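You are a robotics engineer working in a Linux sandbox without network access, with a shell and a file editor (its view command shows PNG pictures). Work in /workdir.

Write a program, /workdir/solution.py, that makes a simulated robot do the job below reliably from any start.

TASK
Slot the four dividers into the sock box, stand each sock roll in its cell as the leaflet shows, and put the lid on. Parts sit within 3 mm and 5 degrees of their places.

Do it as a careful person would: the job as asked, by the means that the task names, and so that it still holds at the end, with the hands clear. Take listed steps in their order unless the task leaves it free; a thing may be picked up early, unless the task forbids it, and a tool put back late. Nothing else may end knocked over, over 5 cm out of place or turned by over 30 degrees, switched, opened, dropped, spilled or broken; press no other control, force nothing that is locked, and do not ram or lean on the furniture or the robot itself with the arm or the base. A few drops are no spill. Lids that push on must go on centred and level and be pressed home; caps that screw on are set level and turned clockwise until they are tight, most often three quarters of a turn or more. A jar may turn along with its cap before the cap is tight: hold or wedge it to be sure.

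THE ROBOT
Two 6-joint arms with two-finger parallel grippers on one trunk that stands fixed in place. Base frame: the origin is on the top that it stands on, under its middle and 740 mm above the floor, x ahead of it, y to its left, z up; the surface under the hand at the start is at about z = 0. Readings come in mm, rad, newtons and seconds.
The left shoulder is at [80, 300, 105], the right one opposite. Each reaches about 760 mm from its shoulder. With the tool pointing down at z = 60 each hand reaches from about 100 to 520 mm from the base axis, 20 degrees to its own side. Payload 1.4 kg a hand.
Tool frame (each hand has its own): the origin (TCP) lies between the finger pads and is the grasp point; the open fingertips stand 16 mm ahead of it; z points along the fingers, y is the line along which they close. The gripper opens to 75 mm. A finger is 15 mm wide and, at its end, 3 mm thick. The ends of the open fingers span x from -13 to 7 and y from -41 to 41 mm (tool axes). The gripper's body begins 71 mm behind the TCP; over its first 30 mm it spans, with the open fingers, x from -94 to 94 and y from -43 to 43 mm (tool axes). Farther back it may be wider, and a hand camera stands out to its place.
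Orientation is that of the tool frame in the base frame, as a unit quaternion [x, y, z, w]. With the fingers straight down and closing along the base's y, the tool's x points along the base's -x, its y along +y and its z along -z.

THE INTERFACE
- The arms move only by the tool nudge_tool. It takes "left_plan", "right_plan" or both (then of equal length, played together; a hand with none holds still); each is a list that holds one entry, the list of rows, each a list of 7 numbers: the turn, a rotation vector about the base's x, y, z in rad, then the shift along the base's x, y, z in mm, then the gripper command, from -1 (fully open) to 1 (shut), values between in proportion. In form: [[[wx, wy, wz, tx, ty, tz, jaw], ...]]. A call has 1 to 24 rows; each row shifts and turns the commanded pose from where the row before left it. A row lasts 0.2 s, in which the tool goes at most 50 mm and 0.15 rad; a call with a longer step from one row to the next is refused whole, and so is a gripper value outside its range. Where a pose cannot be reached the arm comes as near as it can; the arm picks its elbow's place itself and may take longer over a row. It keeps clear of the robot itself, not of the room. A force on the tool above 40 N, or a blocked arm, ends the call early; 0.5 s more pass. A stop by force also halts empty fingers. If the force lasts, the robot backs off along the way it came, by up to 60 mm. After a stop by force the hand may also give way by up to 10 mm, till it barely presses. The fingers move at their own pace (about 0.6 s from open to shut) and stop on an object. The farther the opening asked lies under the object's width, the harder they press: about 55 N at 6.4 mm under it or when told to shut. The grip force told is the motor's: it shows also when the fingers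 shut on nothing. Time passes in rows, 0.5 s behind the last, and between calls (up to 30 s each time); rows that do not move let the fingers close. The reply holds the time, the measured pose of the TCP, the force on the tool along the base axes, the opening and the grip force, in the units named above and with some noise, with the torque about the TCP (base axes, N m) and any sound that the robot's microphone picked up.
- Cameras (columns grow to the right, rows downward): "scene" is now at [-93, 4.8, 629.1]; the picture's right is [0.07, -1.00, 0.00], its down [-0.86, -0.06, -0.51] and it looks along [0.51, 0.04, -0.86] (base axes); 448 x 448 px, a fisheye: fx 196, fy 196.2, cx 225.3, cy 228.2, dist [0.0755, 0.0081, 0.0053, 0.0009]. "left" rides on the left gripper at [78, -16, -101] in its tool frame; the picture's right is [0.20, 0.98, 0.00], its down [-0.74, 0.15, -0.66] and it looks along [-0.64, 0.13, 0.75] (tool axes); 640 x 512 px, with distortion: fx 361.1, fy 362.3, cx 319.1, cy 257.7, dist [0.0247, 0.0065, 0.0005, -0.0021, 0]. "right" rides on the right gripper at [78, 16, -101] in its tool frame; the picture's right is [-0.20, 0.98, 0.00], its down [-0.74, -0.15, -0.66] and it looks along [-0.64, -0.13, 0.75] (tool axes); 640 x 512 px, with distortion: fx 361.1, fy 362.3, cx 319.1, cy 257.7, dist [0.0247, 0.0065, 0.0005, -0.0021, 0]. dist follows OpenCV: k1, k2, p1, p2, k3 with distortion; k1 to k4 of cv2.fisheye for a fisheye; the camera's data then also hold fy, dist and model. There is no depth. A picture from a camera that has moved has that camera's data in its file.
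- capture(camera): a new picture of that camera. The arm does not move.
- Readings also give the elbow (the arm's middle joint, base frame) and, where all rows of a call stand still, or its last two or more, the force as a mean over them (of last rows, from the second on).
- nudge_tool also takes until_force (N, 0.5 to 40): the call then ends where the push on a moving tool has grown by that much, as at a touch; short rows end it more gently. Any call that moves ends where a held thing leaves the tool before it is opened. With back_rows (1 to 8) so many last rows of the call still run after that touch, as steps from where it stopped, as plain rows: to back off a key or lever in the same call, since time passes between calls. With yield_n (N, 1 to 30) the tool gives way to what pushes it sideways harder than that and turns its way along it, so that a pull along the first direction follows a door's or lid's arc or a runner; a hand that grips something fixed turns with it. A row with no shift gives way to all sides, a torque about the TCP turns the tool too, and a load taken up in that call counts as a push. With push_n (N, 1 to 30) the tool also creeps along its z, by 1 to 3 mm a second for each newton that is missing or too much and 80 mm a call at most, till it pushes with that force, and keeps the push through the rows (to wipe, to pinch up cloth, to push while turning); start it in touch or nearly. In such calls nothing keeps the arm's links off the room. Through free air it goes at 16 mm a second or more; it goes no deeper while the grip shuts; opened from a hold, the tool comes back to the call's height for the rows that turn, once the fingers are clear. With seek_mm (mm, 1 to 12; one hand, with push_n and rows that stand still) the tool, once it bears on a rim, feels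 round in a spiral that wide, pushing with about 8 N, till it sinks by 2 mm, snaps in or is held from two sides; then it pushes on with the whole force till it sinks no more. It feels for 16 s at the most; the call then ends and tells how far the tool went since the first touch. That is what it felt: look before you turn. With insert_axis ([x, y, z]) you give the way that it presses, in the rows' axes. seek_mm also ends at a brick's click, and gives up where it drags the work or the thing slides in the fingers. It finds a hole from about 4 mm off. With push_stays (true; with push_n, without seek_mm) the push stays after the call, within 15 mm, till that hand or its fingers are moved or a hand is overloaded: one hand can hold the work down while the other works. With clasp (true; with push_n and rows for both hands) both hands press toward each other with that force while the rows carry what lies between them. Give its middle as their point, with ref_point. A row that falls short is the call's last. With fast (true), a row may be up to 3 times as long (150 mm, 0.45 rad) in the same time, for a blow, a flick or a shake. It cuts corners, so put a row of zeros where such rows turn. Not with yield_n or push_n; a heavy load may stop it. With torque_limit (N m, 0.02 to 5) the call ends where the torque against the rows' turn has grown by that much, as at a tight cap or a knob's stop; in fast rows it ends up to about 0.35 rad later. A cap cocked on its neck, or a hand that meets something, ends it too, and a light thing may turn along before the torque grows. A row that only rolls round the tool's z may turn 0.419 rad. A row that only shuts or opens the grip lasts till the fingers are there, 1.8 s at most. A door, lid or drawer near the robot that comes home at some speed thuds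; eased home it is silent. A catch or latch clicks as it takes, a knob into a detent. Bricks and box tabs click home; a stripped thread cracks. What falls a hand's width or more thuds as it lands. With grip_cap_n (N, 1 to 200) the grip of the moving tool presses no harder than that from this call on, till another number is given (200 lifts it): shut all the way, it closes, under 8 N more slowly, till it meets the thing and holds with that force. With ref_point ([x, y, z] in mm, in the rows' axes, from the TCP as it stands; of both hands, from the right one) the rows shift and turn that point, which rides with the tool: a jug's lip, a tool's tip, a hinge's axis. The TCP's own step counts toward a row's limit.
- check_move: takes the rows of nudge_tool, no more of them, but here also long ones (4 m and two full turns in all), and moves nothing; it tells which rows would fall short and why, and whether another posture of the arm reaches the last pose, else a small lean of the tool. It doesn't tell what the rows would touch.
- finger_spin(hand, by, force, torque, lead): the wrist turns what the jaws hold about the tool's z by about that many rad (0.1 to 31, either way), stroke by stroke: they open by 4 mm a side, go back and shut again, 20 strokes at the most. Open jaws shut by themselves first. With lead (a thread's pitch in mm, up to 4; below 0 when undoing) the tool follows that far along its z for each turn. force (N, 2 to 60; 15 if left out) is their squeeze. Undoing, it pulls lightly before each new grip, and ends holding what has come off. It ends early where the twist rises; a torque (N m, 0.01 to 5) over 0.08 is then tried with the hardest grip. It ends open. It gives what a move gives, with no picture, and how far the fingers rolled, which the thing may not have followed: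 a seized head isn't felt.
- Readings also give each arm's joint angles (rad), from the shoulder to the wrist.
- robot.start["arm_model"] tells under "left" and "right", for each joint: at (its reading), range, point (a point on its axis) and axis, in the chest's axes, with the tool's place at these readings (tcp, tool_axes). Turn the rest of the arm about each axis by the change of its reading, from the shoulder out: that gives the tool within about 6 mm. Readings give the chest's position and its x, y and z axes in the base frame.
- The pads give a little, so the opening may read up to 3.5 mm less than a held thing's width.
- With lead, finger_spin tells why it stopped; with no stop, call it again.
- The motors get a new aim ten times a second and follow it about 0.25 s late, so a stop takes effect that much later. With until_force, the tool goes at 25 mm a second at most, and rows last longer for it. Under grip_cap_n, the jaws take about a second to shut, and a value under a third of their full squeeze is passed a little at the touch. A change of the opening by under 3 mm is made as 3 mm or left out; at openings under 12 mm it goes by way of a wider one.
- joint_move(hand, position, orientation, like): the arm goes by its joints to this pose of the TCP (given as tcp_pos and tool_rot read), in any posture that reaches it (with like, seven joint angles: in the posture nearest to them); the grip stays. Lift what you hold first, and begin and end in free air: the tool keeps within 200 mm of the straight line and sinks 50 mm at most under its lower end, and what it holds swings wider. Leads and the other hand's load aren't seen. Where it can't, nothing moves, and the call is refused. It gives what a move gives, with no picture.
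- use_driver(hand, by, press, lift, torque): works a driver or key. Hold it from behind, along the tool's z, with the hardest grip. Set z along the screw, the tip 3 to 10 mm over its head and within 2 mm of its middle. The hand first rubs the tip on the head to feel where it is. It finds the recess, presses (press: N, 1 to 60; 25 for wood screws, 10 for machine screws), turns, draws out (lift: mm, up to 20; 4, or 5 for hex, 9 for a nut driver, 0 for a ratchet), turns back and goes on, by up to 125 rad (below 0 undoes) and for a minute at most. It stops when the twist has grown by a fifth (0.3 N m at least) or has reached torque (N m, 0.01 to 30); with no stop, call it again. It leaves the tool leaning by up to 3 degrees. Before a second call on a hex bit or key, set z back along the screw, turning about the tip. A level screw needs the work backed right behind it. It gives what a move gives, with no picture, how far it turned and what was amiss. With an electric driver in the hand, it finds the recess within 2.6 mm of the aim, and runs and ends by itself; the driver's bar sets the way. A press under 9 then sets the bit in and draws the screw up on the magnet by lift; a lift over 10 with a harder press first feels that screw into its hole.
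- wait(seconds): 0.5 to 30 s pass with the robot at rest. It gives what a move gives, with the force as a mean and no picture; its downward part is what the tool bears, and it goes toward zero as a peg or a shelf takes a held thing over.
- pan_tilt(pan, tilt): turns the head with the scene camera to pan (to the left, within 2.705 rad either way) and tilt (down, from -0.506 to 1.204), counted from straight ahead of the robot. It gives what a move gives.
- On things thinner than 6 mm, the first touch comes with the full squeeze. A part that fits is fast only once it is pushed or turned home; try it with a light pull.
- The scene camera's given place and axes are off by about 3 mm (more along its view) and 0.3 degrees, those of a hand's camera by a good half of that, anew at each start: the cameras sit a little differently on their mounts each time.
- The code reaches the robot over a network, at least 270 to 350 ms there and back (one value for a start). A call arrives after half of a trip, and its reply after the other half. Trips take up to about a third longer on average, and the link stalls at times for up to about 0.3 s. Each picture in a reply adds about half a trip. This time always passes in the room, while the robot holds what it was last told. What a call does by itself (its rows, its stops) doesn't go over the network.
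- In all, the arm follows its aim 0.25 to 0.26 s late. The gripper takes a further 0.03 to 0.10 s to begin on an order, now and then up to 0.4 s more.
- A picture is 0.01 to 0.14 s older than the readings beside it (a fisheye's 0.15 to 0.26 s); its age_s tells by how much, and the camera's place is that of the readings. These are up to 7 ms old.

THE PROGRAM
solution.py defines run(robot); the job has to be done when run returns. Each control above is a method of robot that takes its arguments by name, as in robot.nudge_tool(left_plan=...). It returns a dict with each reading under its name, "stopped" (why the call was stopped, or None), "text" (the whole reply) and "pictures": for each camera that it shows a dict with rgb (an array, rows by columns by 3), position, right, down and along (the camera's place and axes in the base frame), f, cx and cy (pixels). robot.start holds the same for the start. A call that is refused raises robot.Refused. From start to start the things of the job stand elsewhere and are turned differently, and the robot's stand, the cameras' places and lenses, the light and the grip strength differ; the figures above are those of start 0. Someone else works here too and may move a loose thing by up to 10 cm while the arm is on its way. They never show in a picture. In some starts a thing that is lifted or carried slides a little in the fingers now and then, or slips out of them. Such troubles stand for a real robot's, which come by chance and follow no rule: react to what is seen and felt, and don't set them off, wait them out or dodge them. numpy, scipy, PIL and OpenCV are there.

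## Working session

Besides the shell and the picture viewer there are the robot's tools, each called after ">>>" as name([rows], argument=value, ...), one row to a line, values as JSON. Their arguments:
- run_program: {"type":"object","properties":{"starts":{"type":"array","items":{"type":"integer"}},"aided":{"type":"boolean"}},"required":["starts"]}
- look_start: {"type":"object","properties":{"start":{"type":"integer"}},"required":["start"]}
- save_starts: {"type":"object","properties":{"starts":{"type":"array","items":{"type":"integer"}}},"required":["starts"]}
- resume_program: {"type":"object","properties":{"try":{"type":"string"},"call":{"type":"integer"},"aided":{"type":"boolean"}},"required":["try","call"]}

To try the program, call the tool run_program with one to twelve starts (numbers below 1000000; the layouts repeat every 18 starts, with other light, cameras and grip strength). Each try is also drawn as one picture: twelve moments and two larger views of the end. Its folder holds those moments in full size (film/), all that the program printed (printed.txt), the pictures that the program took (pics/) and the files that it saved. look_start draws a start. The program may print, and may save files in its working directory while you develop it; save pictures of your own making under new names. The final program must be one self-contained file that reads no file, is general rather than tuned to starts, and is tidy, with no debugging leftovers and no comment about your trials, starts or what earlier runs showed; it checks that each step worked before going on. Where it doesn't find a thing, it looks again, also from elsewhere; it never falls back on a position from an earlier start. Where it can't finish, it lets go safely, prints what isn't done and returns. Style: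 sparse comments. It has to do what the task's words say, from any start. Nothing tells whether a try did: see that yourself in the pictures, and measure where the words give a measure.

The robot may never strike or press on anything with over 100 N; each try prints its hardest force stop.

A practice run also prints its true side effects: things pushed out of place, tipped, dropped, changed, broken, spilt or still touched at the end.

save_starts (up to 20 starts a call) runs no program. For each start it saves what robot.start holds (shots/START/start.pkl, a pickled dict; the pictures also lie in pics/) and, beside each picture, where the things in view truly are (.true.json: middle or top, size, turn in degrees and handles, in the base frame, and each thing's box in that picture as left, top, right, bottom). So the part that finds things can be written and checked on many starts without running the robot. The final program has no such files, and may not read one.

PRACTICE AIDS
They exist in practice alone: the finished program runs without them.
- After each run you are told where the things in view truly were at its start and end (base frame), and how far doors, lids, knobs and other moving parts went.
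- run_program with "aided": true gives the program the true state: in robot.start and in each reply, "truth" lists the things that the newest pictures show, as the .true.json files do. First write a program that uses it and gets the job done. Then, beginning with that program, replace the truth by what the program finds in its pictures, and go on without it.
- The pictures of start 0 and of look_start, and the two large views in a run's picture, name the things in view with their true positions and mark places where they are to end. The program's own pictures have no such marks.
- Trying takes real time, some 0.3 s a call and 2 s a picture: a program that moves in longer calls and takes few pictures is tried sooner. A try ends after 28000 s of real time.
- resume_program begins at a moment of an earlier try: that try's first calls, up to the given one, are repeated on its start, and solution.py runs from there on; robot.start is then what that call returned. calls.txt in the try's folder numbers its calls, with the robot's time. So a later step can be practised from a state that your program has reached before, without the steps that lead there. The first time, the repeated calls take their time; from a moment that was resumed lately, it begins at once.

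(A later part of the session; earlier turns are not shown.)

View /tmp/lid.png

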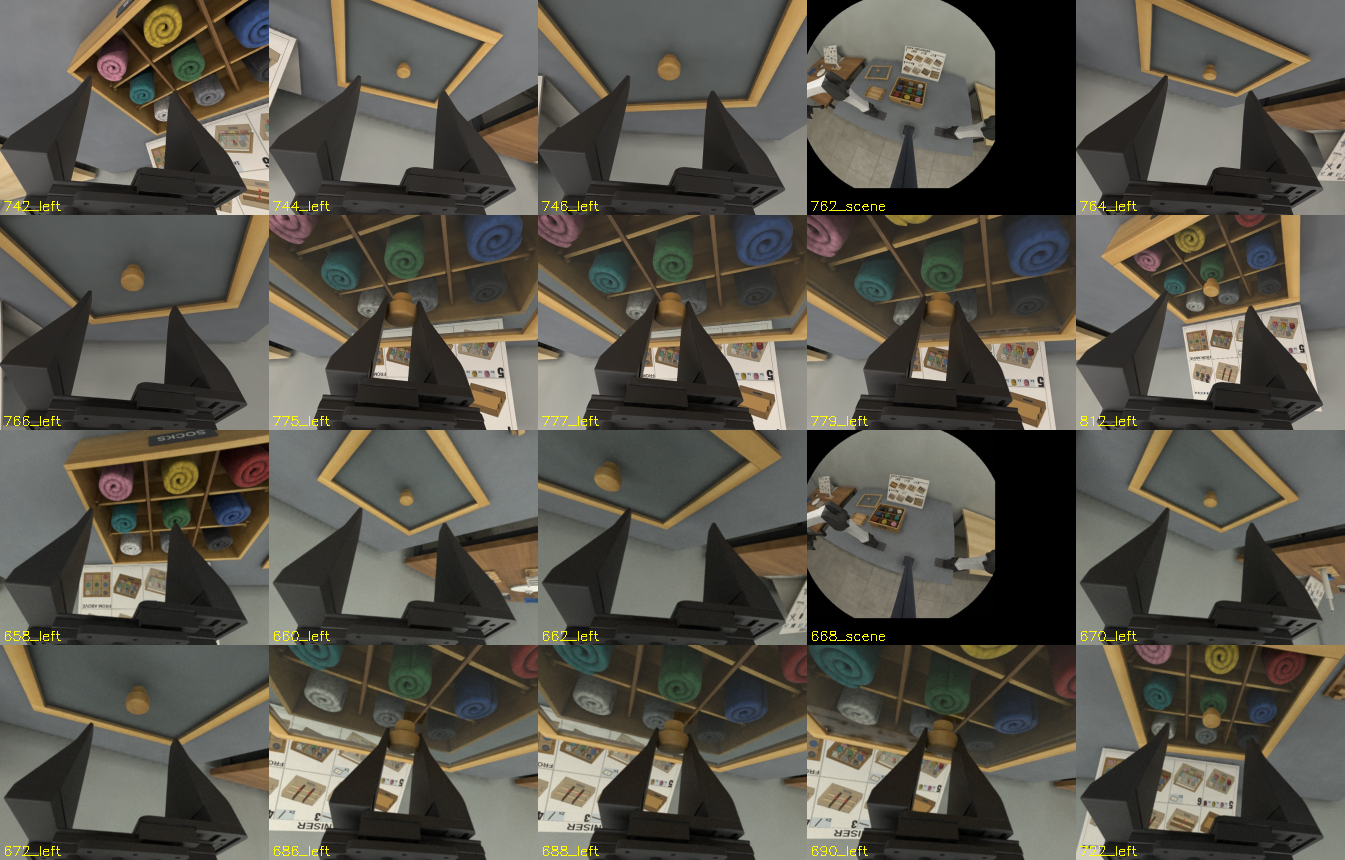

